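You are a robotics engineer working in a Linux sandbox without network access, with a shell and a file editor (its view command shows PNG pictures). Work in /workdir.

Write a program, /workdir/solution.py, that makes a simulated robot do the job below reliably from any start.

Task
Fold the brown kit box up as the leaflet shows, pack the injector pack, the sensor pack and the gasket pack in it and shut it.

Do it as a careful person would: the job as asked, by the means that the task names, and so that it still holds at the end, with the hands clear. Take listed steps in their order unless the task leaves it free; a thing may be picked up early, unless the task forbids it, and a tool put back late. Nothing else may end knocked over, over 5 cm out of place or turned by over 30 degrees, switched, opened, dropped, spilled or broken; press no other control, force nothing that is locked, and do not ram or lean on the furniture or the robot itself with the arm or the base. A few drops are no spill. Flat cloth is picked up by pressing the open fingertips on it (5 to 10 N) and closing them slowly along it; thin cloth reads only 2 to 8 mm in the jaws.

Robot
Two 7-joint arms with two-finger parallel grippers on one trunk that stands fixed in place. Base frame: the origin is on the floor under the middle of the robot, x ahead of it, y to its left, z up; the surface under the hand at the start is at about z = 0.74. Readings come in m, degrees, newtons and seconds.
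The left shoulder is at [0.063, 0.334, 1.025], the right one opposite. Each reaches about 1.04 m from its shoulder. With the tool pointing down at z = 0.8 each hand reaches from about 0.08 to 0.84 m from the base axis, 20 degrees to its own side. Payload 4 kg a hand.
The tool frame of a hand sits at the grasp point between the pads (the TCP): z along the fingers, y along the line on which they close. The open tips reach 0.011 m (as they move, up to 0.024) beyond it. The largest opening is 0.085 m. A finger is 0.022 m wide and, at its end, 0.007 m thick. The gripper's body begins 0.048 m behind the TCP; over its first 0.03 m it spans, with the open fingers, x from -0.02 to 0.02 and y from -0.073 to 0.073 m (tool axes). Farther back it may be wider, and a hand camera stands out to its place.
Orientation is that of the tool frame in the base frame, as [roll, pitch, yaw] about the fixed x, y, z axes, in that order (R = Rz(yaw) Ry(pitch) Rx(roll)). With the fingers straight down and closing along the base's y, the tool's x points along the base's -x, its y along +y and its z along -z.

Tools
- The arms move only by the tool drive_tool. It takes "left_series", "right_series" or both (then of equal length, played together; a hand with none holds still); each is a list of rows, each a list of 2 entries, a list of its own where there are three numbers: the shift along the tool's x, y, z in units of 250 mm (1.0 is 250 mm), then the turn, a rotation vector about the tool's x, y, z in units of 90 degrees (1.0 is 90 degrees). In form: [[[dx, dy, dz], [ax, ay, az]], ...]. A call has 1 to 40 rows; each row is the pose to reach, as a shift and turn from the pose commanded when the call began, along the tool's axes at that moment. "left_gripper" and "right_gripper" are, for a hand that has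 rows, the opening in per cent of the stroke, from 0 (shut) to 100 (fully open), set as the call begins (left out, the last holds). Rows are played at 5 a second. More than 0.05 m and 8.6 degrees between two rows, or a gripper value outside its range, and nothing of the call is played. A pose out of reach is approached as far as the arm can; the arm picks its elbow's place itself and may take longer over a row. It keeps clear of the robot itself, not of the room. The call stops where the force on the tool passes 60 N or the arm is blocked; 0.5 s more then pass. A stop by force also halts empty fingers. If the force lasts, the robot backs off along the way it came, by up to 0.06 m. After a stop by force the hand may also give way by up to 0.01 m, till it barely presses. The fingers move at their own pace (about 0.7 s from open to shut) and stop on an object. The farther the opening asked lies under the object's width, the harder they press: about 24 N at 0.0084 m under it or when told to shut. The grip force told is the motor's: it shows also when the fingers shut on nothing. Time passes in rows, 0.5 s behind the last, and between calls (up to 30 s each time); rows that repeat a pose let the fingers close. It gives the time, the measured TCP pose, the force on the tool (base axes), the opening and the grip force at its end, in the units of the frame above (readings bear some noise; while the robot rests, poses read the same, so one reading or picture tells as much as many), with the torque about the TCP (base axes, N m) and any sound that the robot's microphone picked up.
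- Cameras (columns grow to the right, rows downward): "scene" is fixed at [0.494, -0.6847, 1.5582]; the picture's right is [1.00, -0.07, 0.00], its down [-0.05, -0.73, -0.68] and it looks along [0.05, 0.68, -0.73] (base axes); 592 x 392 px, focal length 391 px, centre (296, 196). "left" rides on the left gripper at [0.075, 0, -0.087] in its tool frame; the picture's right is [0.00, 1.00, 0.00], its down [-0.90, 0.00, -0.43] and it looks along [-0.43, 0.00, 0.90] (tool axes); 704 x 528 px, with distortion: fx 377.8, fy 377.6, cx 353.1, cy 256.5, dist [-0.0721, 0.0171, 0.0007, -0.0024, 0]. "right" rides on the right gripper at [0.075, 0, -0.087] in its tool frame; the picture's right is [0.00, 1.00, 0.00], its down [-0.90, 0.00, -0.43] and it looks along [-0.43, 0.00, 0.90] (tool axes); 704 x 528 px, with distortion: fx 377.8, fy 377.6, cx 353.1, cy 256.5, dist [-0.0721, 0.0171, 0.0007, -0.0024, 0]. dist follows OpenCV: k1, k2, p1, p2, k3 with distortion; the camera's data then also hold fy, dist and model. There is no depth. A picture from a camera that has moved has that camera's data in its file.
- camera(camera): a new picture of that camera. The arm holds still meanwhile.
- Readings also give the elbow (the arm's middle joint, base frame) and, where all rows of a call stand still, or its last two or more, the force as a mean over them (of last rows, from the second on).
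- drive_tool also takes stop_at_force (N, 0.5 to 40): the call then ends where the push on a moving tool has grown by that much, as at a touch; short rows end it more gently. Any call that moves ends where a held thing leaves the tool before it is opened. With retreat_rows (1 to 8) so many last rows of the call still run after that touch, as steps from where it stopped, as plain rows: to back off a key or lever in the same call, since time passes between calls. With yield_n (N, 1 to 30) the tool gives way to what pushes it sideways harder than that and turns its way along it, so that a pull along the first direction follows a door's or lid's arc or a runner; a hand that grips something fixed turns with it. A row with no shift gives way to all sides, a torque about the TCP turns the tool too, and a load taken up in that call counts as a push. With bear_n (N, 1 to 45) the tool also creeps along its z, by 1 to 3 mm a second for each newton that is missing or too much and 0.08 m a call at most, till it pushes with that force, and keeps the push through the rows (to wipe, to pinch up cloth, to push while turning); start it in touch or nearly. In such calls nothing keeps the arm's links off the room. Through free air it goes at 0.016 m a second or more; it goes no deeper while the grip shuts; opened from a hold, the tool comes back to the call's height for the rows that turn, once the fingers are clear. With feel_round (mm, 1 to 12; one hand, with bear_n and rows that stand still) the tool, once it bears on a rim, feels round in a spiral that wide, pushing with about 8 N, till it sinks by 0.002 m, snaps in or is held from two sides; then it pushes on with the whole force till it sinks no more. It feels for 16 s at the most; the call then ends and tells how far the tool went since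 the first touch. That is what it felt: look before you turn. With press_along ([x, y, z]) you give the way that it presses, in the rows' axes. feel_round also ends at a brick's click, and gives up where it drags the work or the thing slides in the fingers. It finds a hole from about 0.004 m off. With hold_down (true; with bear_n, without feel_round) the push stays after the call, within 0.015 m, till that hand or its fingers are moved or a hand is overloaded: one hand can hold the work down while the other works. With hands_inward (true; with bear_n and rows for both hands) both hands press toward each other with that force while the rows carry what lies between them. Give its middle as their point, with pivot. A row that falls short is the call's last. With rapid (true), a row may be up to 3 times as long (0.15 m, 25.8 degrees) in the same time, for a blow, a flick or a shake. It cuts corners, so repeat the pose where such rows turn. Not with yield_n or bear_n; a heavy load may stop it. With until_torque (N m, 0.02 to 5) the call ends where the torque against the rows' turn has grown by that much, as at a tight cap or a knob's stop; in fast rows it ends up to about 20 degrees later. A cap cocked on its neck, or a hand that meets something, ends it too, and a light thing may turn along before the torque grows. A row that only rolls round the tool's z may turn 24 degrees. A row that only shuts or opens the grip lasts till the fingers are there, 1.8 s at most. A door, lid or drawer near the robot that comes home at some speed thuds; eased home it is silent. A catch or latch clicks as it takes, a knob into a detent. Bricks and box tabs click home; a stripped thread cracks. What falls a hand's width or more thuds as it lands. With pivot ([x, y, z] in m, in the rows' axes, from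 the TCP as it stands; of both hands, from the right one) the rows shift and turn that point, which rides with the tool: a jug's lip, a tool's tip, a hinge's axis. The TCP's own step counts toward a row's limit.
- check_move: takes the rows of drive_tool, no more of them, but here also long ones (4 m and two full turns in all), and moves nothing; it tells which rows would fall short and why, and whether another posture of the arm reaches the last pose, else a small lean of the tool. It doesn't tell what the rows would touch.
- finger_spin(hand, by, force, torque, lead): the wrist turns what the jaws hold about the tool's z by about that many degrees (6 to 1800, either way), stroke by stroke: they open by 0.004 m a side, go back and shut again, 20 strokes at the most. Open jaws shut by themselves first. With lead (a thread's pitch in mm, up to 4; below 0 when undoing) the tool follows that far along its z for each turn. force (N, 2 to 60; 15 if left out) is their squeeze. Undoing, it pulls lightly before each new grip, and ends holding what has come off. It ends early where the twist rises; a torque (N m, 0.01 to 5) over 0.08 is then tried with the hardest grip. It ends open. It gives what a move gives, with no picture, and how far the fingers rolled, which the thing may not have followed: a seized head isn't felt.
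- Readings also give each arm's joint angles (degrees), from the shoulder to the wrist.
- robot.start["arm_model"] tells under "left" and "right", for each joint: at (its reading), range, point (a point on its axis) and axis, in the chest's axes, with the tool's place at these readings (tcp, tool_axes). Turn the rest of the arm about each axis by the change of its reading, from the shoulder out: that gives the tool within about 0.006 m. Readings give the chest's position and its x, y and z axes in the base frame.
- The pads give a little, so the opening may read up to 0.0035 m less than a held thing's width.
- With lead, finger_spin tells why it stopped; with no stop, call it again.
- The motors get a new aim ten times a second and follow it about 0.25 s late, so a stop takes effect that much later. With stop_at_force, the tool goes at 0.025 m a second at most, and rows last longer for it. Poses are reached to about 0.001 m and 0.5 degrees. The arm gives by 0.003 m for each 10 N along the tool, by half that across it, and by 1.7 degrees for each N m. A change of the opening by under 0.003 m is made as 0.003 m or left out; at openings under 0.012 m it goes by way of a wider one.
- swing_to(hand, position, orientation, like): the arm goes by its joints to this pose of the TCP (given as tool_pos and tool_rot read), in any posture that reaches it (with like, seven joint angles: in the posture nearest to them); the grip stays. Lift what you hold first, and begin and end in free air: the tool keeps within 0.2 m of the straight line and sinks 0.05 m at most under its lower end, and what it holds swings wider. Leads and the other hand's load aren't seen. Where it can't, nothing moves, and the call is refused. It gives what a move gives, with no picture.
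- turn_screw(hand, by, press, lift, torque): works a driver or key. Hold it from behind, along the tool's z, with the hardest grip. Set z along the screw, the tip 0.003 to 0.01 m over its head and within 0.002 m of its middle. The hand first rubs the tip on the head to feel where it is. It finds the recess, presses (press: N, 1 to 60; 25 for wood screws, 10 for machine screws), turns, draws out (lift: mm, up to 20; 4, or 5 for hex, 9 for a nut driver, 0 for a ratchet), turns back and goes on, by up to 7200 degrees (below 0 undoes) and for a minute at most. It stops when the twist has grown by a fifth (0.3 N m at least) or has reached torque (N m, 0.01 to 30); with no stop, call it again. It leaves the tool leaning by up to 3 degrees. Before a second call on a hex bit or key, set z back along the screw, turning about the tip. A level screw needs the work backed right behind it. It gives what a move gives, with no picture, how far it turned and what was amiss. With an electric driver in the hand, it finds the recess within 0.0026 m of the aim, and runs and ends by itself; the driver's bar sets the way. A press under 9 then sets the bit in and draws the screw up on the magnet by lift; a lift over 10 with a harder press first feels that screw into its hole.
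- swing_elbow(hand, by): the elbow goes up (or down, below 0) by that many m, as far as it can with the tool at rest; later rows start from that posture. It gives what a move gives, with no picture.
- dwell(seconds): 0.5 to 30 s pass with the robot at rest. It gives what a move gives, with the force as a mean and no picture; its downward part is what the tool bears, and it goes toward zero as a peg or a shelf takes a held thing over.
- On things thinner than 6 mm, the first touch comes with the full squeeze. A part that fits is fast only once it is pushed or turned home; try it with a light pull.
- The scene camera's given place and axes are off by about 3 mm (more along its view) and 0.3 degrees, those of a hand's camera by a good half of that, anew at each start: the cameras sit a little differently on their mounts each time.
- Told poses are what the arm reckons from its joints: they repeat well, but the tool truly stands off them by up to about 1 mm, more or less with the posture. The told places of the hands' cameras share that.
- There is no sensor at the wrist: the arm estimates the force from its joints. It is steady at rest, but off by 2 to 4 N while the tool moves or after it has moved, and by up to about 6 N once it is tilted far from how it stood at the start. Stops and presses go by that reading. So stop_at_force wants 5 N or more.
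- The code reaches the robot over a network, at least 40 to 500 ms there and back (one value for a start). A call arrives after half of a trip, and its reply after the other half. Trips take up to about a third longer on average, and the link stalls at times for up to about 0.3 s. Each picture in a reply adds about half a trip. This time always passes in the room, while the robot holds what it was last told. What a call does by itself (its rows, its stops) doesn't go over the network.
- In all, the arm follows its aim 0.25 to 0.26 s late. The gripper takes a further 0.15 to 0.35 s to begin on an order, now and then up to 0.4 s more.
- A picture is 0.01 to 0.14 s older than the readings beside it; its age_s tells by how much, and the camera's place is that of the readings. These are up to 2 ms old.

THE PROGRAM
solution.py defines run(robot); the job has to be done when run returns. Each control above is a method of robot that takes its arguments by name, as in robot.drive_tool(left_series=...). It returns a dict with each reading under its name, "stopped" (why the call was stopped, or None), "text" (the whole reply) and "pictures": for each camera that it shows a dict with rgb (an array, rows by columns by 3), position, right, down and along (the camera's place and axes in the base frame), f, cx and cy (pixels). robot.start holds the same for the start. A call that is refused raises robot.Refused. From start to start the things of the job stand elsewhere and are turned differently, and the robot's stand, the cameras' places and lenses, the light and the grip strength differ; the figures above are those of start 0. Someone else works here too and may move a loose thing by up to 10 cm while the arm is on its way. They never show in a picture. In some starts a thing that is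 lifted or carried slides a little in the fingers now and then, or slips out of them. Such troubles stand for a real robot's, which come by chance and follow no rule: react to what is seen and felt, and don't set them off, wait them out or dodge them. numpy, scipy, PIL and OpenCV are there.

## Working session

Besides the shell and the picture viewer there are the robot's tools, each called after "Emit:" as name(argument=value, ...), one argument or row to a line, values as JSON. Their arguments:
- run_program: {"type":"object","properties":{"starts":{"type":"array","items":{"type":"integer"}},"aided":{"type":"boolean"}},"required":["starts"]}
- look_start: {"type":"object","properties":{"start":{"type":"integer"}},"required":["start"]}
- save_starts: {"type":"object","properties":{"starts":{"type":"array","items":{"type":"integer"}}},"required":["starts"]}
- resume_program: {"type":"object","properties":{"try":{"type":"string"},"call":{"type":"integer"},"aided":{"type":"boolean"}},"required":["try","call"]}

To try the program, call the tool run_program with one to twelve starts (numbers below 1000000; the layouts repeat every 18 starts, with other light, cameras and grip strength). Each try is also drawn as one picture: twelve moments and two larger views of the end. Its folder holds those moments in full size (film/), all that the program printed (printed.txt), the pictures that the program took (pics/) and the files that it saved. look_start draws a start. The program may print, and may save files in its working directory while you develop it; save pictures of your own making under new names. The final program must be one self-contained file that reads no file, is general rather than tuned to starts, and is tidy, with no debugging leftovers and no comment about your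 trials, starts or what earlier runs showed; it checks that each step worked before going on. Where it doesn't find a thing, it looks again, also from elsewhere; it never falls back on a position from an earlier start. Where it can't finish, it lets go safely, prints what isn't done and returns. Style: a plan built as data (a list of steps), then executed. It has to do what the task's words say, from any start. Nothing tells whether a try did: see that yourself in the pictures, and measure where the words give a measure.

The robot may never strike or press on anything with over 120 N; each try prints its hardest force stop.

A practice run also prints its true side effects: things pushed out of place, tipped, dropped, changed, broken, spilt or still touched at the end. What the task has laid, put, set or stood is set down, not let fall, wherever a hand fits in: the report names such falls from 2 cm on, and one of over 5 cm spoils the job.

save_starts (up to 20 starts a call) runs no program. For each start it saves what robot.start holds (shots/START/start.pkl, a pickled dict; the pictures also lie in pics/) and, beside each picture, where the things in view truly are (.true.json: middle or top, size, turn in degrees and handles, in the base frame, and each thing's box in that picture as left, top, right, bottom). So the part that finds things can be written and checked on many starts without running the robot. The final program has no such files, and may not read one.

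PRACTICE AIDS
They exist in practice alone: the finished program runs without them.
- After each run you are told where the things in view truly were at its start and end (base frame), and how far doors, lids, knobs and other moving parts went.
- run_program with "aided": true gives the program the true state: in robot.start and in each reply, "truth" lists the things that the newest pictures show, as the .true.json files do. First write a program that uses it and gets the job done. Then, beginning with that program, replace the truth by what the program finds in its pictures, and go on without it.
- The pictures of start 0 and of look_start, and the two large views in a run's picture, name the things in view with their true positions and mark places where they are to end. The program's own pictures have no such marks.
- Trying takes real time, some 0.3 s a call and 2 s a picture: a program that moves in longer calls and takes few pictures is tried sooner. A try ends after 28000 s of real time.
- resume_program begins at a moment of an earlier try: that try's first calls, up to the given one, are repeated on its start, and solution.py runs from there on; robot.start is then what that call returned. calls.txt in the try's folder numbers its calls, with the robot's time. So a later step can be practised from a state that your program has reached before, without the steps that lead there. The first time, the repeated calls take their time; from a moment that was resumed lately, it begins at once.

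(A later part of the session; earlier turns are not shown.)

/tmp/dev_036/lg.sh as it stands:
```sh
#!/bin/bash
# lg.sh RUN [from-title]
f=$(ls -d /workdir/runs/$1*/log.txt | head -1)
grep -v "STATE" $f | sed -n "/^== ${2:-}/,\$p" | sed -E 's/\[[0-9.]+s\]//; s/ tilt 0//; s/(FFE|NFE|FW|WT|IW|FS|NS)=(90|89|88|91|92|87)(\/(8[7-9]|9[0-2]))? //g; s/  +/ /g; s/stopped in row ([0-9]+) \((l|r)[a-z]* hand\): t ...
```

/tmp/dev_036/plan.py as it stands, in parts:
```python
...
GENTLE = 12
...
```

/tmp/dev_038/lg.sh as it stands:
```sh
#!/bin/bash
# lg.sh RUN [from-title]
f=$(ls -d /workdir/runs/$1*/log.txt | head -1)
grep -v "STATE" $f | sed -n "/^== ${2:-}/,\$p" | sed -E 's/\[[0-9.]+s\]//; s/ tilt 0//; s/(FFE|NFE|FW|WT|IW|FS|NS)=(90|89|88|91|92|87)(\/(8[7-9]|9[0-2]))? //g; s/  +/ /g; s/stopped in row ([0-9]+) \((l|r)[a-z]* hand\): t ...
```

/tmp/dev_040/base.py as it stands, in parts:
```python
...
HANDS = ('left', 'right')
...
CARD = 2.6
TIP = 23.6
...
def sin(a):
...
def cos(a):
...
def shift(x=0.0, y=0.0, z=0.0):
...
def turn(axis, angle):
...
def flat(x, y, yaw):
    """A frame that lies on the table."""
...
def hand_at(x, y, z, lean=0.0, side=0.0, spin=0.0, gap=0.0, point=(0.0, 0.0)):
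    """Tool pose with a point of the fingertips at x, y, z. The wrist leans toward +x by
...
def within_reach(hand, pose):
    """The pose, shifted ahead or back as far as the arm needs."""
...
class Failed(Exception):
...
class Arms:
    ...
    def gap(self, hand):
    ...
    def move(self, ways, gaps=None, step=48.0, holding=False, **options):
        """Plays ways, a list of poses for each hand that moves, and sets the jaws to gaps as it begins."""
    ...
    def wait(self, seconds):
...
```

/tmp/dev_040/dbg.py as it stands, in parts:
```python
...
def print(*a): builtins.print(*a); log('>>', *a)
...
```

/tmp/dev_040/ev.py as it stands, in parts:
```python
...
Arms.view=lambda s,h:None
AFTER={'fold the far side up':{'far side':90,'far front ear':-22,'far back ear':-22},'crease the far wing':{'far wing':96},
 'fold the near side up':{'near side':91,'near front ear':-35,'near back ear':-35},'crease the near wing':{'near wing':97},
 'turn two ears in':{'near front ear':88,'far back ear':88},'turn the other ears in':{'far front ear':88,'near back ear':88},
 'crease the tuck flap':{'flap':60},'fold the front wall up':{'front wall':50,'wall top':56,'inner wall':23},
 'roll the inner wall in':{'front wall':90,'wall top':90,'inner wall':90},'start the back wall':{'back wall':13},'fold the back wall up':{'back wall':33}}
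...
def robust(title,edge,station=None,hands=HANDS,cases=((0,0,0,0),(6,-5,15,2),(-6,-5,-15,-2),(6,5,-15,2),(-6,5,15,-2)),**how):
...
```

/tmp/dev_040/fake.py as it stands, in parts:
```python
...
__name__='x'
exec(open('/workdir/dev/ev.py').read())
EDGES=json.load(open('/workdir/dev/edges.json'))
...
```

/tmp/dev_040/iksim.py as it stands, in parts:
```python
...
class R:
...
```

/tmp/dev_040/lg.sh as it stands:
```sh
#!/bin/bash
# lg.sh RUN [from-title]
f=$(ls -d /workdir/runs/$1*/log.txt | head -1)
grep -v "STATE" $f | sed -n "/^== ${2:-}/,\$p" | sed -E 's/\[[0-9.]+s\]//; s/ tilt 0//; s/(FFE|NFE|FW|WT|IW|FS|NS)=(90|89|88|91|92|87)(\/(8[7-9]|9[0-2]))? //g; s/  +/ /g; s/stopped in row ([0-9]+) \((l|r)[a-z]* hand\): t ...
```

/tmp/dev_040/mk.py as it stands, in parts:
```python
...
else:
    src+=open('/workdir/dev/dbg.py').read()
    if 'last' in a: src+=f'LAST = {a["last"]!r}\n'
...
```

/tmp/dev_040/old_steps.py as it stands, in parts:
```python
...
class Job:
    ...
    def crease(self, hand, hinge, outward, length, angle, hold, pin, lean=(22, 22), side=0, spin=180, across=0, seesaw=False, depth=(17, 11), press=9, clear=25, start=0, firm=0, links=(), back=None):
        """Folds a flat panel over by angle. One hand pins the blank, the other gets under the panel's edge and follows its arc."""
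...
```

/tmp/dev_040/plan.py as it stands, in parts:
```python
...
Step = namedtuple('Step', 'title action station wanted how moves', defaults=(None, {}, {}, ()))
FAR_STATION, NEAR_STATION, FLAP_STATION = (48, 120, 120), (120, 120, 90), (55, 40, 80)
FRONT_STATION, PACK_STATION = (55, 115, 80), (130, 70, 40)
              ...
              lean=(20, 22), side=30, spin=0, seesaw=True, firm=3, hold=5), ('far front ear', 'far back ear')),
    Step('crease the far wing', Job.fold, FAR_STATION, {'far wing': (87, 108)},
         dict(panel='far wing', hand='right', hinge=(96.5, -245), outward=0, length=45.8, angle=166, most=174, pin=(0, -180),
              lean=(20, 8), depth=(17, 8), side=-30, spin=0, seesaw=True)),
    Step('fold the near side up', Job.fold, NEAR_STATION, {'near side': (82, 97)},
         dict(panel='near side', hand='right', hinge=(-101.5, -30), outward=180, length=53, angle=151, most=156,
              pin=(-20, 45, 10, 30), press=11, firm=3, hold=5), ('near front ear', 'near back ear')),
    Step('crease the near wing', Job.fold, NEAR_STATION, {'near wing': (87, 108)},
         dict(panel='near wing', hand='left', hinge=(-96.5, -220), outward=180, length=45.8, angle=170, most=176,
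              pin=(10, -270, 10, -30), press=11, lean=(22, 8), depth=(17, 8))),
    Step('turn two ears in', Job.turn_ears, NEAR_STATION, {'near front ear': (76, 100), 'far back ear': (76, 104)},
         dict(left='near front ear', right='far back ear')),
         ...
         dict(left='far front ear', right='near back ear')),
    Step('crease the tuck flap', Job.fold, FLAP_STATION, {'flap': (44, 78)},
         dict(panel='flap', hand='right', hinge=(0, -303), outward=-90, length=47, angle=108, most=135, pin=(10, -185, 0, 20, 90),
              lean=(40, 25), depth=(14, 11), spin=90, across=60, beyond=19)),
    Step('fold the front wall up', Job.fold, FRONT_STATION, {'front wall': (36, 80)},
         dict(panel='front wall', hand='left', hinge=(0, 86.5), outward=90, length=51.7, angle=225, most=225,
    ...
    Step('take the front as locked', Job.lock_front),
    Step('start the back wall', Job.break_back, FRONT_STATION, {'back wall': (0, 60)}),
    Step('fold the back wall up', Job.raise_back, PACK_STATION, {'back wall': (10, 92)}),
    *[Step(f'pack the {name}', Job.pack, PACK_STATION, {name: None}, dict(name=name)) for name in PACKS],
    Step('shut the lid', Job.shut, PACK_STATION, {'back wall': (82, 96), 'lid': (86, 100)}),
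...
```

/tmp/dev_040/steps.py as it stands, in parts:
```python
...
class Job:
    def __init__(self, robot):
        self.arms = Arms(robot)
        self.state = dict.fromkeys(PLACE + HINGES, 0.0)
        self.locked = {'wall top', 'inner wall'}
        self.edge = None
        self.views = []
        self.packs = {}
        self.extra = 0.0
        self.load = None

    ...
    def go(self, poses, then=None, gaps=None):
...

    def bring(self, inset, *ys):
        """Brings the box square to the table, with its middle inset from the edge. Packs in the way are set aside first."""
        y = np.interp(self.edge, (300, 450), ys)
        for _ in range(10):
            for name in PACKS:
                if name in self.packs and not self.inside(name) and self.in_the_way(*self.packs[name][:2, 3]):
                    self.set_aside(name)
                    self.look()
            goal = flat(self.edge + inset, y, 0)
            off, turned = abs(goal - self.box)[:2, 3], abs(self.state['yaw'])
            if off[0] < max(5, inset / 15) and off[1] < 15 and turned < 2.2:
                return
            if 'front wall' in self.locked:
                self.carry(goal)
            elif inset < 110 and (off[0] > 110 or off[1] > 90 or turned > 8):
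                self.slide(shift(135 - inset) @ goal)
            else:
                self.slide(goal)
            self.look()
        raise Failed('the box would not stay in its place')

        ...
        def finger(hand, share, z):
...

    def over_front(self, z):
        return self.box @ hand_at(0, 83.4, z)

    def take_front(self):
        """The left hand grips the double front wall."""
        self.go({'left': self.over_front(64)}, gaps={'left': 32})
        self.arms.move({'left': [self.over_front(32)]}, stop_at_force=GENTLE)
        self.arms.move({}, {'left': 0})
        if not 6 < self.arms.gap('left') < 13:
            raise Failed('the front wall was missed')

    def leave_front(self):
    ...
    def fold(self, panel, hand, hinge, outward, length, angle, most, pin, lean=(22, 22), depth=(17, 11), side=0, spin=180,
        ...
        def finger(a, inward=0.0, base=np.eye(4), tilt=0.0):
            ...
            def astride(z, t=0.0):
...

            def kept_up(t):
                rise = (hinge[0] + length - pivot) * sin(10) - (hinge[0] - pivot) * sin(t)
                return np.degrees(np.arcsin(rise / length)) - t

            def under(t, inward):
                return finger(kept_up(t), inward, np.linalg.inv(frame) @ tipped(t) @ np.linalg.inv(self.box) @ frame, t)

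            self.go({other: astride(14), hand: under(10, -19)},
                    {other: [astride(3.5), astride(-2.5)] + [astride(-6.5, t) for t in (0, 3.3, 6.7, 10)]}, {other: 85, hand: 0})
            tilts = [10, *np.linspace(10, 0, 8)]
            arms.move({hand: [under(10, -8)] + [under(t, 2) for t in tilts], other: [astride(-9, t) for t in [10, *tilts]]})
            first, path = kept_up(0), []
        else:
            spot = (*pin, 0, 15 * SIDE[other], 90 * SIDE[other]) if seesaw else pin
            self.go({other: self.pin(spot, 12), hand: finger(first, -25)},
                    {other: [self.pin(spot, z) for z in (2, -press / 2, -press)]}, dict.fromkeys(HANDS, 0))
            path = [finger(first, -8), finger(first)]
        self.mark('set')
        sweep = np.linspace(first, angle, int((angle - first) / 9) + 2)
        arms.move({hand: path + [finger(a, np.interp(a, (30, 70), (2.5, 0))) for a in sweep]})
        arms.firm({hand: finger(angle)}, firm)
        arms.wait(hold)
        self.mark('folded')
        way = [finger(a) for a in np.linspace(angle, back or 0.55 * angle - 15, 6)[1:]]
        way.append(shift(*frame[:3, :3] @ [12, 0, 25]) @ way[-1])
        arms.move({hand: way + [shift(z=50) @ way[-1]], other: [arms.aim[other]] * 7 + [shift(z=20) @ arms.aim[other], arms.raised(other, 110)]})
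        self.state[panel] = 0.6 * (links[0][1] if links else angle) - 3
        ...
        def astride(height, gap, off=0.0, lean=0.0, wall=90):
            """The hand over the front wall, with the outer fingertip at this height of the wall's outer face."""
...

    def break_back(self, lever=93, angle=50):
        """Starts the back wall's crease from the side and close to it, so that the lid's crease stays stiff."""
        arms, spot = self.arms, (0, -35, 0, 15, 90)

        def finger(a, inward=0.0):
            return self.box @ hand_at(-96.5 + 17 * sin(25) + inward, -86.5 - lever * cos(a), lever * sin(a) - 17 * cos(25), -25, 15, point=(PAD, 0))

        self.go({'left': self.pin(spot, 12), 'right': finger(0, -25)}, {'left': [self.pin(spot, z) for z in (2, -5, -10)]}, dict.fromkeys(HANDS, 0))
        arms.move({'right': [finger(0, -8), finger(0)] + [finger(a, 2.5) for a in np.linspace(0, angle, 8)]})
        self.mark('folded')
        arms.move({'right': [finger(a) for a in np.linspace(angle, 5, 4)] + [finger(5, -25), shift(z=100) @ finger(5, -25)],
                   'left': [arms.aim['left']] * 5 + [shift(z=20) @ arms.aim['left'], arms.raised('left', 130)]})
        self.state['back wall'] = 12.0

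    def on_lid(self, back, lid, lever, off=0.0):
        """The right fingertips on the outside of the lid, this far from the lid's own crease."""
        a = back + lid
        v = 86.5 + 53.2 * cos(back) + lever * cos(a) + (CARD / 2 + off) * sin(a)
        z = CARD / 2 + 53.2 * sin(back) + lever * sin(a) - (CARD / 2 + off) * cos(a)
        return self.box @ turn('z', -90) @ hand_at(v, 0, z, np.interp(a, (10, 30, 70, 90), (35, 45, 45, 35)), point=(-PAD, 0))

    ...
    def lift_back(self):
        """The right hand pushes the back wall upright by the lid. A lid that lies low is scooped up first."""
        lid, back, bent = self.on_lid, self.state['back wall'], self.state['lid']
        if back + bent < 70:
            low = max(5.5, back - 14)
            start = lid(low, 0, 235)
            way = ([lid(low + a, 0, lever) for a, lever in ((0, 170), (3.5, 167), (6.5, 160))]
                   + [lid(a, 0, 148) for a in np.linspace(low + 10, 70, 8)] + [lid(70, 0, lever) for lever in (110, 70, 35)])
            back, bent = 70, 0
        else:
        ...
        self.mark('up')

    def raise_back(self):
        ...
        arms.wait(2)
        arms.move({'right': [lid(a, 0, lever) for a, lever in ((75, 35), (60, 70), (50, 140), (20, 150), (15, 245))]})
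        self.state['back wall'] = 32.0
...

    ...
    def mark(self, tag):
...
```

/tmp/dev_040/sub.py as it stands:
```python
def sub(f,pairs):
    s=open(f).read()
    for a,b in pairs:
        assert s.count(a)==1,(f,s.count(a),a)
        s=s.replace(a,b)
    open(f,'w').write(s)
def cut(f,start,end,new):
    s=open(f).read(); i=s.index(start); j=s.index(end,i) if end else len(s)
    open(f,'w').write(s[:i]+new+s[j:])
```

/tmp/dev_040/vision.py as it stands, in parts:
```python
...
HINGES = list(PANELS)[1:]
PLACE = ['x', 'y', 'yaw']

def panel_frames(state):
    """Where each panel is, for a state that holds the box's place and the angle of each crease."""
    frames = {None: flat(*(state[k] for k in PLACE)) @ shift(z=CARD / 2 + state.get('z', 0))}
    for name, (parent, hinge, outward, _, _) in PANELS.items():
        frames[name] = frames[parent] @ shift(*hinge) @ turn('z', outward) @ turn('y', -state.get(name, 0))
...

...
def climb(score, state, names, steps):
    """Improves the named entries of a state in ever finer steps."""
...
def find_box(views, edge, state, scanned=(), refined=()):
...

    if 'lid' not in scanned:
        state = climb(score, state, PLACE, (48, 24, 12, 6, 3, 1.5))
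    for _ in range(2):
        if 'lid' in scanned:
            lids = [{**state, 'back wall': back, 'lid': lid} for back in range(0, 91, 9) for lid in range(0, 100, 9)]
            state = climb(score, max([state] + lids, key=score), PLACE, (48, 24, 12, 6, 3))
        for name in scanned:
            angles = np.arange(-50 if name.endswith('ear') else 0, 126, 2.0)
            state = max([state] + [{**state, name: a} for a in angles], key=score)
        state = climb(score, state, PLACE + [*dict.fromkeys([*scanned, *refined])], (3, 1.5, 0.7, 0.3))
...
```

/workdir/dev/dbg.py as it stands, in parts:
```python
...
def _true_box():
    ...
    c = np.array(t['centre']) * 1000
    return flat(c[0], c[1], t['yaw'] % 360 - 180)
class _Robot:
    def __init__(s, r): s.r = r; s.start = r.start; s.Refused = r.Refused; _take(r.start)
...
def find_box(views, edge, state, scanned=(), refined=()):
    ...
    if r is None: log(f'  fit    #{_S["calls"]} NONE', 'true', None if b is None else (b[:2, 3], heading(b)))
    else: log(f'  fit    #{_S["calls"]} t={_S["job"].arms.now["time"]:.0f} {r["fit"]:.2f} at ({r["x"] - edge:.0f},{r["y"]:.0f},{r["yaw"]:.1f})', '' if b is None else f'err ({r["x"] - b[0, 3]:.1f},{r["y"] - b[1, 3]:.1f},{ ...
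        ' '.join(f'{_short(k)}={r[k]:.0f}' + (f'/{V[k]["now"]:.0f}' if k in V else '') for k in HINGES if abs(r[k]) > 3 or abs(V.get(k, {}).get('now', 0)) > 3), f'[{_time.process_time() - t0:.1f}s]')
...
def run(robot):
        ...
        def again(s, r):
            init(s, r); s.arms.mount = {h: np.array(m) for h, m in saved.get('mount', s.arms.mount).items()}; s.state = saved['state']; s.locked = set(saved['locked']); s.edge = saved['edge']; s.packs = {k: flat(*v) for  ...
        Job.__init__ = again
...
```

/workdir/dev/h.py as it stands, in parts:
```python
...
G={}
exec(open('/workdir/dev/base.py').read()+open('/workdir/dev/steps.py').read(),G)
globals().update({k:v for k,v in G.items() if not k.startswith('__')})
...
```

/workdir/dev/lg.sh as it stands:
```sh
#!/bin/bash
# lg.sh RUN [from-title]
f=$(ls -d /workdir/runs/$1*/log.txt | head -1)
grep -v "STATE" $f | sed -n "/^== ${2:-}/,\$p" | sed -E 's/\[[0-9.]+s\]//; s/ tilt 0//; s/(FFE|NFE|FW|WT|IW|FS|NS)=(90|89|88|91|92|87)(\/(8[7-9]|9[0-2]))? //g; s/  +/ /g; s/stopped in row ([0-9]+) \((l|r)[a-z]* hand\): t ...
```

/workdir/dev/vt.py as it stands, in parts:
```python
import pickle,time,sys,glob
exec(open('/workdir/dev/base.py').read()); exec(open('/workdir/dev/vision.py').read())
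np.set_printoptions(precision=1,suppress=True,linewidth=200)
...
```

View /workdir/runs/041_start21/film.png

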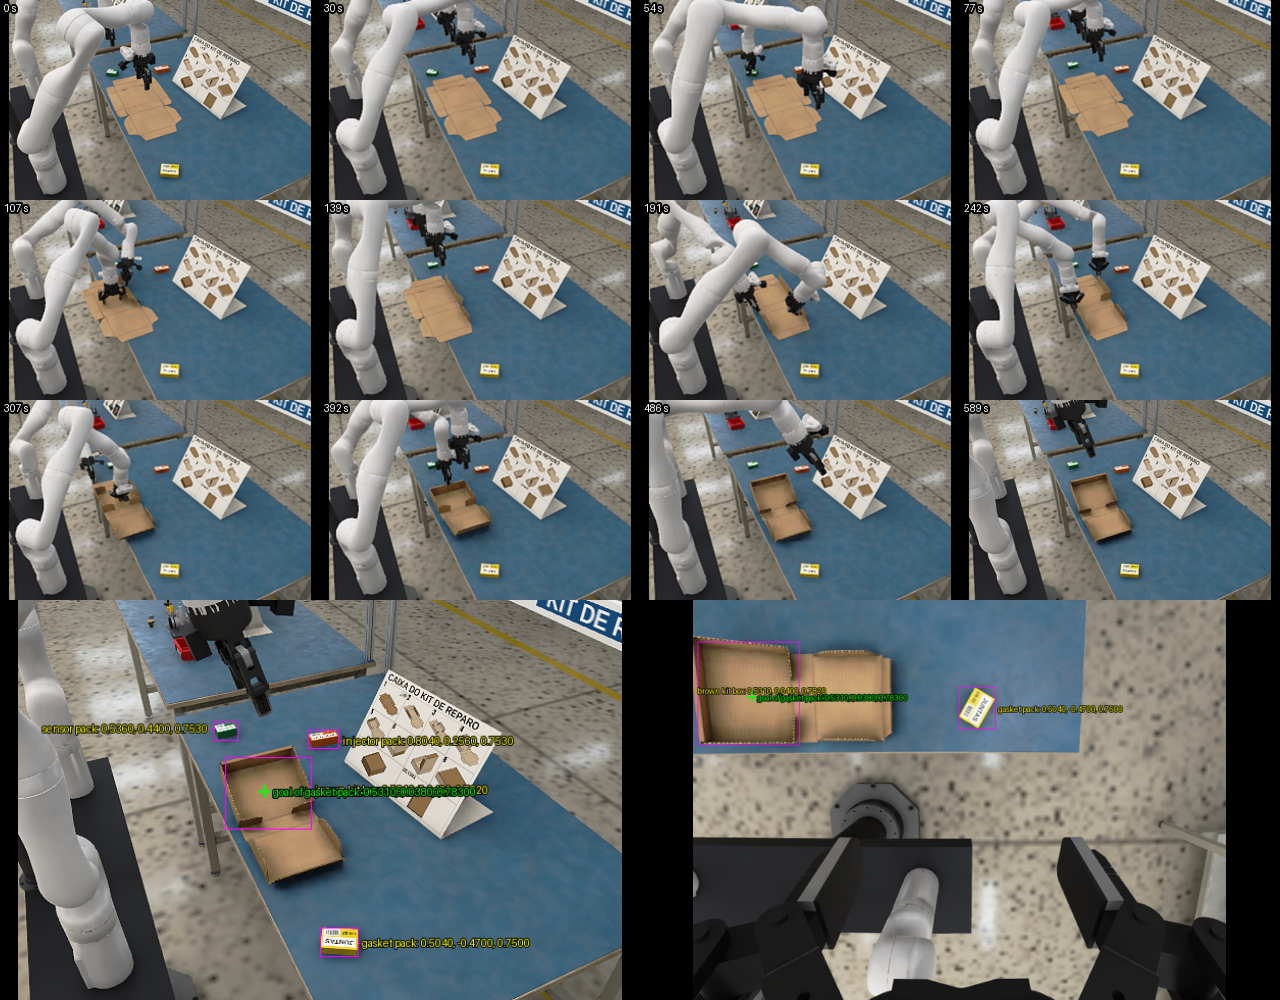

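```bash
cd /workdir; cat > /tmp/e4.py <<'E'
exec(open('/workdir/dev/sub.py').read())
sub('/workdir/dev/vision.py',[
('''def panel_frames(state):
    """Where each panel is, for a state that holds the box's place and the angle of each crease."""
    frames = {None: flat(*(state[k] for k in PLACE)) @ shift(z=CARD / 2 + state.get('z', 0))}
''','''def rocked(angle):
    """A turn about the back wall's crease that lifts the front and lowers the lid."""
    return shift(0, -86.5, CARD / 2) @ turn('x', angle) @ shift(0, 86.5, -CARD / 2)


def panel_frames(state):
    """Where each panel is. A state holds the box's place, the angle of each crease and whether the box lies rocked onto its lid."""
    frames = {None: flat(*(state[k] for k in PLACE)) @ rocked(state['on lid'] * state['back wall']) @ shift(z=CARD / 2 + state.get('z', 0))}
'''),
('''    if 'lid' not in scanned:
        state = climb(score, state, PLACE, (48, 24, 12, 6, 3, 1.5))
    for _ in range(2):
        if 'lid' in scanned:
            lids = [{**state, 'back wall': back, 'lid': lid} for back in range(0, 91, 9) for lid in range(0, 100, 9)]
            state = climb(score, max([state] + lids, key=score), PLACE, (48, 24, 12, 6, 3))
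''','''    if 'lid' not in scanned:
        rests = (0, 1) if 18 < state['back wall'] < 55 else (0,)
        state = max((climb(score, {**state, 'on lid': rest}, PLACE, (48, 24, 12, 6, 3, 1.5)) for rest in rests), key=score)
    for _ in range(2):
        if 'lid' in scanned:
            lids = [{**state, 'on lid': 0, 'back wall': back, 'lid': lid} for back in range(0, 91, 9) for lid in range(0, 100, 9)]
            lids += [{**state, 'on lid': 1, 'back wall': back, 'lid': 0} for back in range(20, 55, 5)]
            state = climb(score, max([state] + lids, key=score), PLACE, (48, 24, 12, 6, 3))
''')])
sub('/workdir/dev/steps.py',[
("dict.fromkeys(PLACE + HINGES, 0.0)","dict.fromkeys(PLACE + HINGES + ['on lid'], 0.0)"),
("and off[1] < 15 and turned < 2.2:","and off[1] < 15 and turned < 2.2 and not self.state['on lid']:"),
('''    def over_front(self, z):
        return self.box @ hand_at(0, 83.4, z)

    def take_front(self):
        """The left hand grips the double front wall."""
        self.go({'left': self.over_front(64)}, gaps={'left': 32})
        self.arms.move({'left': [self.over_front(32)]}, stop_at_force=GENTLE)
        self.arms.move({}, {'left': 0})
        if not 6 < self.arms.gap('left') < 13:
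            raise Failed('the front wall was missed')
''','''    def over_front(self, z, tilt=0.0):
        return self.box @ rocked(tilt) @ hand_at(0, 83.4, z)

    def take_front(self):
        """The left hand grips the double front wall, and sets the box back on its base if it lies on its lid."""
        tilt = self.state['on lid'] * self.state['back wall']
        self.go({'left': self.over_front(68, tilt), 'right': within_reach('right', self.box @ hand_at(20, -320, 250))}, gaps={'left': 32})
        self.arms.move({'left': [self.over_front(32, tilt)]}, stop_at_force=GENTLE)
        self.arms.move({}, {'left': 0})
        self.mark('front')
        if not 6 < self.arms.gap('left') < 13:
            raise Failed('the front wall was missed')
        if tilt:
            self.arms.move({'left': [self.over_front(32, a) for a in np.linspace(tilt, 0, 10)]})
            self.state['on lid'] = 0
            self.mark('based')
'''),
('''    def bring(self, inset, *ys):''','''    def with_lid(self, pose):
        """The way down to a pose on the flat card. Where the lid stands up, the fingertips rock the box over onto it."""
        back = self.state['back wall']
        tip = np.linalg.inv(self.box) @ pose @ [0, 0, TIP, 1]
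        angles = np.linspace(back + 5, 0, 12) if back > 8 else [0]
        return [shift(*(self.box @ (rocked(-a) @ tip - tip))[:3]) @ pose for a in angles]

    def bring(self, inset, *ys):'''),
('''            self.go({other: astride(14), hand: under(10, -19)},
                    {other: [astride(3.5), astride(-2.5)] + [astride(-6.5, t) for t in (0, 3.3, 6.7, 10)]}, {other: 85, hand: 0})
''','''            down = self.with_lid(astride(3.5)) + [astride(-2.5)] + [astride(-6.5, t) for t in (0, 3.3, 6.7, 10)]
            self.go({other: shift(z=10) @ down[0], hand: under(10, -19)}, {other: down}, {other: 85, hand: 0})
'''),
('''            self.go({other: self.pin(spot, 12), hand: finger(first, -25)},
                    {other: [self.pin(spot, z) for z in (2, -press / 2, -press)]}, dict.fromkeys(HANDS, 0))
''','''            down = self.with_lid(self.pin(spot, 2)) + [self.pin(spot, z) for z in (-press / 2, -press)]
            self.go({other: shift(z=10) @ down[0], hand: finger(first, -25)}, {other: down}, dict.fromkeys(HANDS, 0))
'''),
("        self.mark('set')\n        sweep =","        self.state['on lid'] = int(self.state['back wall'] > 8)\n        self.mark('set')\n        sweep ="),
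("def break_back(self, lever=93, angle=50):","def break_back(self, lever=42, angle=50):"),
("hand_at(-96.5 + 17 * sin(25) + inward,","hand_at(-103 + 17 * sin(25) + inward,"),
('''            start = lid(low, 0, 235)
            way = ([lid(low + a, 0, lever) for a, lever in ((0, 170), (3.5, 167), (6.5, 160))]
                   + [lid(a, 0, 148) for a in np.linspace(low + 10, 70, 8)] + [lid(70, 0, lever) for lever in (110, 70, 35)])
''','''            end = 163 if self.state['flap'] > 25 else 207
            start = lid(low, 0, max(235, end + 45))
            way = ([lid(low + a, 0, end + beyond) for a, beyond in ((0, 7), (3.5, 4), (6.5, -3))]
                   + [lid(a, 0, end - 15) for a in np.linspace(low + 10, 70, 8)] + [lid(70, 0, lever) for lever in (110, 70, 35)])
'''),
("((75, 35), (60, 70), (50, 140), (20, 150), (15, 245))","((75, 35), (62, 80), (52, 185), (20, 196), (15, 255))"),
])
cut('/workdir/dev/plan.py',"    Step('crease the far wing'","    Step('fold the near side up'","")
cut('/workdir/dev/plan.py',"    Step('crease the near wing'","    Step('turn two ears in'","")
cut('/workdir/dev/plan.py',"    Step('crease the tuck flap'","    Step('fold the front wall up'","")
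sub('/workdir/dev/plan.py',[("Job.raise_back, PACK_STATION, {'back wall': (10, 92)}),\n","""Job.raise_back, FRONT_STATION, {'back wall': (10, 92)}),
    Step('fold the far wing in', Job.fold, FAR_STATION, {'far wing': (87, 108)},
         dict(panel='far wing', hand='right', hinge=(96.5, -245), outward=0, length=45.8, angle=166, most=174, pin=(0, -180),
              lean=(20, 8), depth=(17, 8), side=-30, spin=0, seesaw=True)),
    Step('fold the near wing in', Job.fold, NEAR_STATION, {'near wing': (87, 108)},
         dict(panel='near wing', hand='left', hinge=(-96.5, -220), outward=180, length=45.8, angle=170, most=176,
              pin=(10, -270, 10, -30), press=11, lean=(22, 8), depth=(17, 8))),
    Step('fold the tuck flap in', Job.fold, FLAP_STATION, {'flap': (44, 78)},
         dict(panel='flap', hand='right', hinge=(0, -303), outward=-90, length=47, angle=108, most=135, pin=(10, -185, 0, 20, 90),
              lean=(40, 25), depth=(14, 11), spin=90, across=60, beyond=19)),
""")])
sub('/workdir/dev/ev.py',[("'crease the far wing'","'fold the far wing in'"),("'crease the near wing'","'fold the near wing in'"),("'crease the tuck flap'","'fold the tuck flap in'")])
sub('/workdir/dev/dbg.py',[("    return flat(c[0], c[1], t['yaw'] % 360 - 180)\n","    tilt = t['tilt'] if t['tilt'] > 12 else 0\n    return flat(c[0], c[1], t['yaw'] % 360 - 180) @ shift(y=86.5 * (1 - cos(tilt)) + 1.3 * sin(tilt))\n"),
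("{r[\"yaw\"]:.1f})', ''","{r[\"yaw\"]:.1f})' + ' ONLID' * int(r['on lid']), ''"),
("s.state = saved['state'];","s.state = {'on lid': 0, **saved['state']};")])
E
python3 /tmp/e4.py; CL=35 python3 dev/fake.py 4 2 9 7 2>&1 | cut -c1-220; python3 dev/mk.py
```

```text
--- 4 edge 303 The box is folded, packed and shut.
   t=499 calls=174 sen>[388. 440.] inj>[411.  20.] sen>[391.  86.] gas>[477.  77.]
--- 2 edge 353 The box is folded, packed and shut.
   t=529 calls=186 inj>[588. 480.] sen>[463. 440.] inj>[461.  10.] sen>[441.  76.] gas>[527.  67.]
--- 9 edge 403 The box is folded, packed and shut.
   t=509 calls=176 gas>[ 563. -440.] inj>[511.  -0.] sen>[491.  66.] gas>[577.  57.]
--- 7 edge 453 The box is folded, packed and shut.
   t=508 calls=175 inj>[563. 440.] inj>[561.  -9.] sen>[541.  57.] gas>[627.  48.]
1220 lines
```

Emit:
run_program(
  starts=[21,22],
  aided=true,
)

```text
start 21: the program ran to its end; ended at 390 s after 186 calls; force stops 0; side effects: none; picture: runs/042_start21/film.png
truly, at the start (base frame, m): brown kit box middle [0.572, 0.078, 0.741], turned 178.0 degrees; injector pack middle [0.804, 0.256, 0.753], turned 174.0 degrees; brown kit box inside top [0.572, 0.077, 0.743], turned 178.0 degrees; sensor pack middle [0.506, 0.35, 0.753], turned 143.0 degrees; gasket pack middle [0.504, -0.47, 0.75], turned 150.0 degrees; brown kit box right front ear middle [0.448, 0.195, 0.741], turned to -0.0 degrees (shut 90.0, open 0.0); brown kit box lid flap middle [0.562, -0.246, 0.741], turned to 0.0 degrees (shut 90.0, open 0.0); brown kit box right lid wing middle [0.447, -0.142, 0.741], turned to 0.0 degrees (shut 90.0, open 0.0); brown kit box wall top middle [0.577, 0.221, 0.741], turned to -0.0 degrees (shut 90.0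, open 0.0); brown kit box lid middle [0.565, -0.143, 0.741], turned to 0.0 degrees (shut 90.0, open 0.0); brown kit box inner wall middle [0.578, 0.251, 0.741], turned to -0.0 degrees (shut 90.0, open 0.0); brown kit box front wall middle [0.576, 0.192, 0.741], turned to -0.0 degrees (shut 90.0, open 0.0); brown kit box right side middle [0.444, 0.083, 0.741], turned to 0.0 degrees (shut 90.0, open 0.0); brown kit box back wall middle [0.568, -0.035, 0.741], turned to -0.0 degrees (shut 90.0, open 0.0); brown kit box right back ear middle [0.441, -0.03, 0.741], turned to 0.0 degrees (shut 90.0, open 0.0); brown kit box left lid wing middle [0.682, -0.15, 0.741], turned to 0.0 degrees (shut 90.0, open 0.0)
truly, at the end (base frame, m): brown kit box middle [0.459, 0.092, 0.742], turned -178.0 degrees; injector pack middle [0.804, 0.256, 0.753], turned 174.0 degrees; brown kit box inside top [0.459, 0.09, 0.743], turned -178.0 degrees; sensor pack middle [0.511, 0.459, 0.753], turned 180.0 degrees; gasket pack middle [0.504, -0.47, 0.75], turned 150.0 degrees; brown kit box wall top middle [0.457, 0.175, 0.795], turned to 87.5 degrees (shut 90.0, open 0.0); brown kit box front wall middle [0.457, 0.178, 0.768], turned to 89.5 degrees (shut 90.0, open 0.0); brown kit box inner wall middle [0.457, 0.171, 0.769], turned to 91.7 degrees (shut 90.0, open 0.0); brown kit box left front ear middle [0.529, 0.177, 0.768], turned to 89.6 degrees (shut 90.0, open 0.0); brown kit box left back ear middle [0.534, 0.009, 0.768], turned to 86.9 degrees (shut 90.0, open 0.0); brown kit box right back ear middle [0.389, 0.005, 0.768], turned to 87.2 degrees (shut 90.0, open 0.0); brown kit box back wall middle [0.462, -0.022, 0.742], turned to 0.0 degrees (shut 90.0, open 0.0); brown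 kit box left side middle [0.561, 0.094, 0.768], turned to 89.9 degrees (shut 90.0, open 0.0); brown kit box lid middle [0.465, -0.13, 0.742], turned to -0.0 degrees (shut 90.0, open 0.0); brown kit box right side middle [0.358, 0.089, 0.768], turned to 89.2 degrees (shut 90.0, open 0.0); brown kit box left lid wing middle [0.583, -0.13, 0.742], turned to 0.1 degrees (shut 90.0, open 0.0)
truly, parts that move: brown kit box right front ear turns from 90 (shut) to 0 (open) degrees: -0 at the start, -27.9 to 151.4 on the way, 89.6 at the end; brown kit box lid flap turns from 90 (shut) to 0 (open) degrees: 0 at the start, 0 to 0.5 on the way, 0.3 at the end; brown kit box right lid wing turns from 90 (shut) to 0 (open) degrees: 0 at the start, 0 to 0.1 on the way, 0 at the end; brown kit box wall top turns from 90 (shut) to 0 (open) degrees: -0 at the start, -0 to 98.5 on the way, 87.5 at the end; brown kit box lid turns from 90 (shut) to 0 (open) degrees: 0 at the start, 0 to 0.1 on the way, -0 at the end; brown kit box inner wall turns from 90 (shut) to 0 (open) degrees: -0 at the start, -0 to 109 on the way, 91.7 at the end; brown kit box front wall turns from 90 (shut) to 0 (open) degrees: -0 at the start, -0 to 90.5 on the way, 89.5 at the end; brown kit box right side turns from 90 (shut) to 0 (open) degrees: 0 at the start, 0 to 146.7 on the way, 89.2 at the end
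start the back wall: not yet right: back wall
start the back wall: not yet right: back wall
start the back wall: not yet right: back wall
start the back wall: not yet right: back wall
start the back wall: not yet right: back wall
Stopped (start the back wall). Not done: start the back wall; fold the back wall up; fold the far wing in; fold the near wing in; fold the tuck flap in; pack the injector pack; pack the sensor pack; pack the gasket pack; shut the lid

start 22: the program ran to its end; ended at 544 s after 238 calls; force stops 0; side effects: none; picture: runs/042_start22/film.png
truly, at the start (base frame, m): brown kit box middle [0.49, 0.054, 0.741], turned -171.0 degrees; injector pack middle [0.664, 0.347, 0.753], turned -114.0 degrees; brown kit box inside top [0.491, 0.052, 0.743], turned -171.0 degrees; sensor pack middle [0.432, 0.339, 0.753], turned -147.0 degrees; gasket pack middle [0.506, -0.424, 0.75], turned -170.0 degrees; brown kit box back wall middle [0.507, -0.058, 0.741], turned to -0.0 degrees (shut 90.0, open 0.0); brown kit box inner wall middle [0.465, 0.224, 0.741], turned to -0.0 degrees (shut 90.0, open 0.0); brown kit box right back ear middle [0.38, -0.077, 0.741], turned to 0.0 degrees (shut 90.0, open 0.0); brown kit box wall top middle [0.469, 0.195, 0.741], turned to -0.0 degrees (shut 90.0, open 0.0); brown kit box lid middle [0.523, -0.165, 0.741], turned to 0.0 degrees (shut 90.0, open 0.0); brown kit box right lid wing middle [0.407, -0.186, 0.741], turned to 0.0 degrees (shut 90.0, open 0.0); brown kit box front wall middle [0.474, 0.166, 0.741], turned to -0.0 degrees (shut 90.0, open 0.0); brown kit box right side middle [0.364, 0.035, 0.741], turned to 0.0 degrees (shut 90.0, open 0.0); brown kit box left front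 ear middle [0.6, 0.184, 0.741], turned to -0.0 degrees (shut 90.0, open 0.0); brown kit box right front ear middle [0.347, 0.146, 0.741], turned to -0.0 degrees (shut 90.0, open 0.0); brown kit box left back ear middle [0.634, -0.039, 0.741], turned to 0.0 degrees (shut 90.0, open 0.0)
truly, at the end (base frame, m): brown kit box middle [0.357, 0.113, 0.741], turned -180.0 degrees; injector pack middle [0.664, 0.347, 0.753], turned -114.0 degrees; brown kit box inside top [0.357, 0.111, 0.743], turned -180.0 degrees; sensor pack middle [0.512, 0.44, 0.753], turned -180.0 degrees; gasket pack middle [0.506, -0.424, 0.75], turned -170.0 degrees; brown kit box wall top middle [0.356, 0.197, 0.795], turned to 86.3 degrees (shut 90.0, open 0.0); brown kit box front wall middle [0.356, 0.2, 0.768], turned to 89.5 degrees (shut 90.0, open 0.0); brown kit box inner wall middle [0.356, 0.193, 0.769], turned to 92.9 degrees (shut 90.0, open 0.0); brown kit box left back ear middle [0.429, 0.029, 0.768], turned to 86.7 degrees (shut 90.0, open 0.0); brown kit box left front ear middle [0.428, 0.197, 0.768], turned to 89.6 degrees (shut 90.0, open 0.0); brown kit box right back ear middle [0.285, 0.028, 0.768], turned to 86.4 degrees (shut 90.0, open 0.0); brown kit box back wall middle [0.357, 0.0, 0.744], turned to 5.9 degrees (shut 90.0, open 0.0); brown kit box lid middle [0.358, -0.108, 0.753], turned to -1.6 degrees (shut 90.0, open 0.0); brown kit box left side middle [0.458, 0.114, 0.768], turned to 89.9 degrees (shut 90.0, open 0.0); brown kit box left lid wing middle [0.476, -0.11, 0.753], turned to 0.1 degrees (shut 90.0, open 0.0); brown kit box right side middle [0.255, 0.112, 0.768], turned to 89.9 degrees (shut 90.0, open 0.0)
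truly, parts that move: brown kit box back wall turns from 90 (shut) to 0 (open) degrees: -0 at the start, -0.1 to 31.8 on the way, 5.9 at the end; brown kit box inner wall turns from 90 (shut) to 0 (open) degrees: -0 at the start, -0 to 109.8 on the way, 92.9 at the end; brown kit box right back ear turns from 90 (shut) to 0 (open) degrees: 0 at the start, -60.6 to 151 on the way, 86.4 at the end; brown kit box wall top turns from 90 (shut) to 0 (open) degrees: -0 at the start, -0 to 98.3 on the way, 86.3 at the end; brown kit box lid turns from 90 (shut) to 0 (open) degrees: 0 at the start, -1.8 to 0.1 on the way, -1.6 at the end; brown kit box right lid wing turns from 90 (shut) to 0 (open) degrees: 0 at the start, 0 to 0.1 on the way, 0.1 at the end; brown kit box front wall turns from 90 (shut) to 0 (open) degrees: -0 at the start, -0 to 90.5 on the way, 89.5 at the end; brown kit box right side turns from 90 (shut) to 0 (open) degrees: 0 at the start, 0 to 155.5 on the way, 89.9 at the end
start the back wall: not yet right: back wall
fold the back wall up: not yet right: back wall
fold the back wall up: not yet right: back wall
fold the back wall up: not yet right: back wall
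fold the back wall up: not yet right: back wall
fold the back wall up: not yet right: back wall
Stopped (fold the back wall up). Not done: fold the back wall up; fold the far wing in; fold the near wing in; fold the tuck flap in; pack the injector pack; pack the sensor pack; pack the gasket pack; shut the lid
```

```bash
cd /workdir; dev/lg.sh 042_start21 "roll the" | cut -c1-170 | head -30;  dev/lg.sh 042_start22 "start the back" | cut -c1-170 | head -20
```

```text
== roll the inner wall in #120 t=246 edge=402.0
 set #121 t=253 FBE=87 FW=51 IW=26 NBE=87 WT=65 box [1.9 0.1] -0.4 l[0 1 1]g46.3 r[-5 -3 15]g0.0
 down #122 t=256 FBE=87 IW=32 NBE=87 NFE=94 WT=82 box [1.9 0.1] -0.4 l[-1 1 4]g46.3 r[-5 -3 15]g0.0
 ! #124 held-left l3
 24 #125 t=260 FBE=87 IW=58 NBE=87 WT=97 box [ 1.9 -0.9] -0.4 l[-3 3 7]g24.7 r[-4 -5 15]g0.0
 shut #127 t=264 FBE=87 IW=109 NBE=87 WT=71 box [ 2.9 -3.9] -0.4 l[-5 13 13]g10.4 r[-2 -5 13]g0.0
 open #130 t=270 FBE=87 IW=102 NBE=87 WT=77 box [ 1.9 -2.9] 0.6 l[ 0 -1 -1]g23.9 r[-2 0 -1]g0.0
 ! #131 heard: click, click
 off #133 right [-1.1 -0.4 -1.5] 0.2
 fit #135 t=283 0.93 at (56,88,0.5) err (-0.4,-0.4,-0.5) FBE=88/87 NBE=90/87 
== take the front as locked #135 t=283 edge=402.0
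== start the back wall #135 t=283 edge=402.0
 folded #137 t=292 FBE=87 NBE=87 box [ 4.4 -0.6] 1.5 l[ 0 2 20]g0.0 r[-1 1 0]g0.0
 fit #141 t=298 0.93 at (59,87,1.7) err (-0.4,-0.7,-0.3) FBE=89/87 NBE=90/87 
>> start the back wall: not yet right: back wall
 folded #143 t=307 FBE=87 NBE=87 box [ 3.4 -0.4] 1.3 l[-3 2 20]g0.0 r[0 0 1]g0.0
 fit #147 t=313 0.94 at (61,87,3.0) err (-0.2,-0.7,-0.0) FBE=89/87 NBE=90/87 
>> start the back wall: not yet right: back wall
 front #150 t=320 FBE=87 NBE=87 box [ 0.2 -0.3] 0.0 l[-1 -2 1]g9.6 r[-1 2 0]g84.8
 fit #155 t=326 0.93 at (55,91,-0.2) err (0.3,-0.1,-0.2) FBE=89/87 NBE=90/87 
 folded #157 t=335 FBE=87 NBE=87 box [3.7 0.1] 1.2 l[-2 2 22]g0.0 r[ 0 -1 1]g0.0
 fit #161 t=340 0.93 at (58,91,1.1) err (-0.1,-0.1,0.1) FBE=89/87 NBE=90/87 
>> start the back wall: not yet right: back wall
 folded #163 t=350 FBE=87 NBE=87 box [3.1 0. ] 1.9 l[-1 2 22]g0.0 r[0 2 1]g0.0
 fit #167 t=355 0.93 at (60,91,2.5) err (-0.2,-0.1,-0.5) FBE=89/87 NBE=90/87 
>> start the back wall: not yet right: back wall
 front #170 t=363 FBE=87 NBE=87 box [0.2 0.1] 0.5 l[ 0 -1 1]g9.6 r[-1 3 1]g85.3
 fit #175 t=369 0.92 at (55,91,-0.1) err (0.0,-0.8,-0.1) FBE=89/87 NBE=91/87 
 folded #177 t=377 FBE=87 NBE=87 box [ 4. -0.2] 1.1 l[-1 2 21]g0.0 r[-1 1 0]g0.0
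 fit #181 t=383 0.93 at (57,91,1.4) err (0.2,-1.1,-0.6) FBE=89/87 NBE=91/87 
== start the back wall #119 t=275 edge=302.0
 folded #121 t=286 BW=2 FBE=87 IW=86 NBE=87 WT=93 box [ 2.9 -1.2] 1.2 l[-2 2 29]g0.0 r[ 0 -1 1]g0.0
 fit #125 t=292 0.91 at (57,115,1.7) err (0.4,0.2,-0.3) FBE=90/87 NBE=90/87 WT=90/93 IW=90/86 
>> start the back wall: not yet right: back wall
 folded #127 t=301 BW=32 FBE=87 IW=86 NBE=87 WT=93 box [ 2.6 -0.2] 0.3 l[-2 2 28]g0.0 r[-6 -7 -5]g0.0
 fit #131 t=307 0.91 at (59,116,2.4) err (-0.1,0.6,0.4) FBE=89/87 NBE=90/87 WT=90/93 IW=90/86 BW=2/4 
== fold the back wall up #131 t=307 edge=302.0
 front #134 t=315 BW=4 FBE=87 NBE=87 WT=93 box [0.1 0.4] -0.4 l[ 0 -2 0]g9.7 r[0 0 0]g85.1
 fit #139 t=321 0.91 at (55,115,0.1) err (-0.3,0.3,0.1) FBE=89/87 NBE=89/87 BW=2/4 
 front #142 t=329 BW=4 FBE=87 NBE=87 box [ 0.3 -0.3] -0.1 l[0 0 0]g9.7 r[1 2 1]g85.1
 up #144 t=338 BW=5 FBE=87 L=-2 NBE=87 box [ 0.3 -0.3] -0.1 l[ 0 0 -1]g9.7 r[0 0 0]g0.0
 firm #144 t=338 BW=5 FBE=87 L=-2 NBE=87 box [ 0.3 -0.3] -0.1 l[ 0 0 -1]g9.7 r[0 0 0]g0.0
 fit #151 t=351 0.67 at (55,115,-0.0) ONLID err (0.1,0.3,-0.0) FBE=91/87 NBE=91/87 BW=0/5 
>> fold the back wall up: not yet right: back wall
 front #154 t=360 BW=5 FBE=87 NBE=87 box [-0.1 0.7] 0.0 l[0 1 2]g9.7 r[0 0 1]g84.9
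 fit #159 t=366 0.67 at (56,115,-0.1) err (0.7,-0.2,-0.1) FBE=91/87 NBE=91/87 BW=0/5 
 front #162 t=374 BW=5 FBE=87 NBE=86 box [-0.7 0.2] 0.1 l[-2 -1 1]g9.7 r[ 1 -1 0]g84.9
 up #164 t=383 BW=6 FBE=87 L=-2 NBE=86 box [-0.7 0.2] 0.1 l[ 0 -1 -1]g9.7 r[ 1 -1 -1]g0.0
 firm #164 t=383 BW=6 FBE=87 L=-2 NBE=86 box [-0.7 0.2] 0.1 l[ 0 -1 -1]g9.7 r[ 1 -1 -1]g0.0
 fit #171 t=396 0.63 at (53,115,-0.1) ONLID err (0.4,-0.2,-0.1) FBE=91/87 NBE=92/86 BW=0/6 
```

```bash
cd /workdir; cat > /tmp/e5.py <<'E'
exec(open('/workdir/dev/sub.py').read())
cut('/workdir/dev/steps.py','    def break_back(self','    def on_lid(','''    def break_back(self, angle=58, side=-50):
        """Starts the back wall's crease, and leaves the lid's crease stiff: one hand holds it down, the other rocks the tray up."""
        arms, spot = self.arms, (0, -103, 0, side)
        down = self.with_lid(self.pin(spot, 2)) + [self.pin(spot, z) for z in (-5, -10)]
        self.take_front()
        self.go({'right': shift(z=10) @ down[0]}, {'right': down}, {'right': 0})
        self.mark('set')
        arms.move({'left': [self.over_front(32, a) for a in np.linspace(0, angle, 14)]})
        arms.wait(2)
        self.mark('folded')
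        arms.move({'left': [self.over_front(32, a) for a in np.linspace(angle, 0, 14)],
                   'right': [down[-1]] * 4 + [shift(z=z) @ self.pin(spot, 0) for z in (0, 15, 30, 45, 60, 75, 90)]})
        self.mark('based')
        self.leave_front()
        self.state['back wall'] = 16.0

''')
sub('/workdir/dev/plan.py',[("{'back wall': (0, 60)}","{'back wall': (9, 60)}"),("{'back wall': (10, 92)}","{'back wall': (22, 92)}")])
E
python3 /tmp/e5.py; cat > /tmp/k1.py <<'E'
__name__='x'
exec(open('/workdir/dev/ev.py').read())
for edge in (300,450):
  for angle,side in ((50,-45),(58,-50),(65,-50),(65,-55)):
    R.gaps=[]; print(edge,angle,side,robust('start the back wall',edge,angle=angle,side=side),min(R.gaps))
E
python3 /tmp/k1.py
```

```text
300 50 -45  l d[318,580] s 20 j6> 23 j7  79 dq  9| r d[292,566] s  2 j6>  3 j7 106 dq 37| (np.float64(-25.40117039118796), 'forearm/forearm', ['break_back'], 1, 14)
300 58 -50  l d[318,620] s 20 j6> 23 j7  79 dq 10| r d[286,566] s  9 j6> 18 j7 109 dq 39| (np.float64(-52.55126477819948), 'forearm/forearm', ['break_back'], 1, 14)
300 65 -50  l d[318,653] s 20 j6> 23 j7  79 dq 27| r d[286,566] s  9 j6> 18 j7 109 dq 39| (np.float64(-76.42380073992942), 'forearm/forearm', ['break_back'], 1, 14)
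300 65 -55  l d[318,653] s 21 j6> 23 j7  79 dq 27| r d[281,566] s 12 j6> 24 j7 111 dq 27| (np.float64(-58.226862958192555), 'forearm/forearm', ['break_back'], 1, 14)
450 50 -45  l d[467,698] s 29 j6> 39 j7  49 dq  8| r d[430,645] s 18 j6> 21 j7  61 dq 17| (np.float64(31.77767374829125), 'forearm/forearm', ['break_back'], 1, 14)
450 58 -50  l d[467,733] s 28 j6> 39 j7  49 dq 27 ERR115| r d[427,645] s 19 j6> 22 j7  68 dq 18| (np.float64(-0.6975186125271904), 'forearm/forearm', ['break_back'], 1, 14)
450 65 -50  l d[467,764] s 28 j6> 39 j7  49 dq 43 ERR194| r d[427,645] s 19 j6> 22 j7  68 dq 18| (np.float64(-39.83807876313456), 'forearm/forearm', ['break_back'], 1, 14)
450 65 -55  l d[467,764] s 28 j6> 39 j7  49 dq 43 ERR194| r d[425,645] s 20 j6> 24 j7  73 dq 14| (np.float64(-17.33048191816205), 'forearm/forearm', ['break_back'], 1, 14)
```

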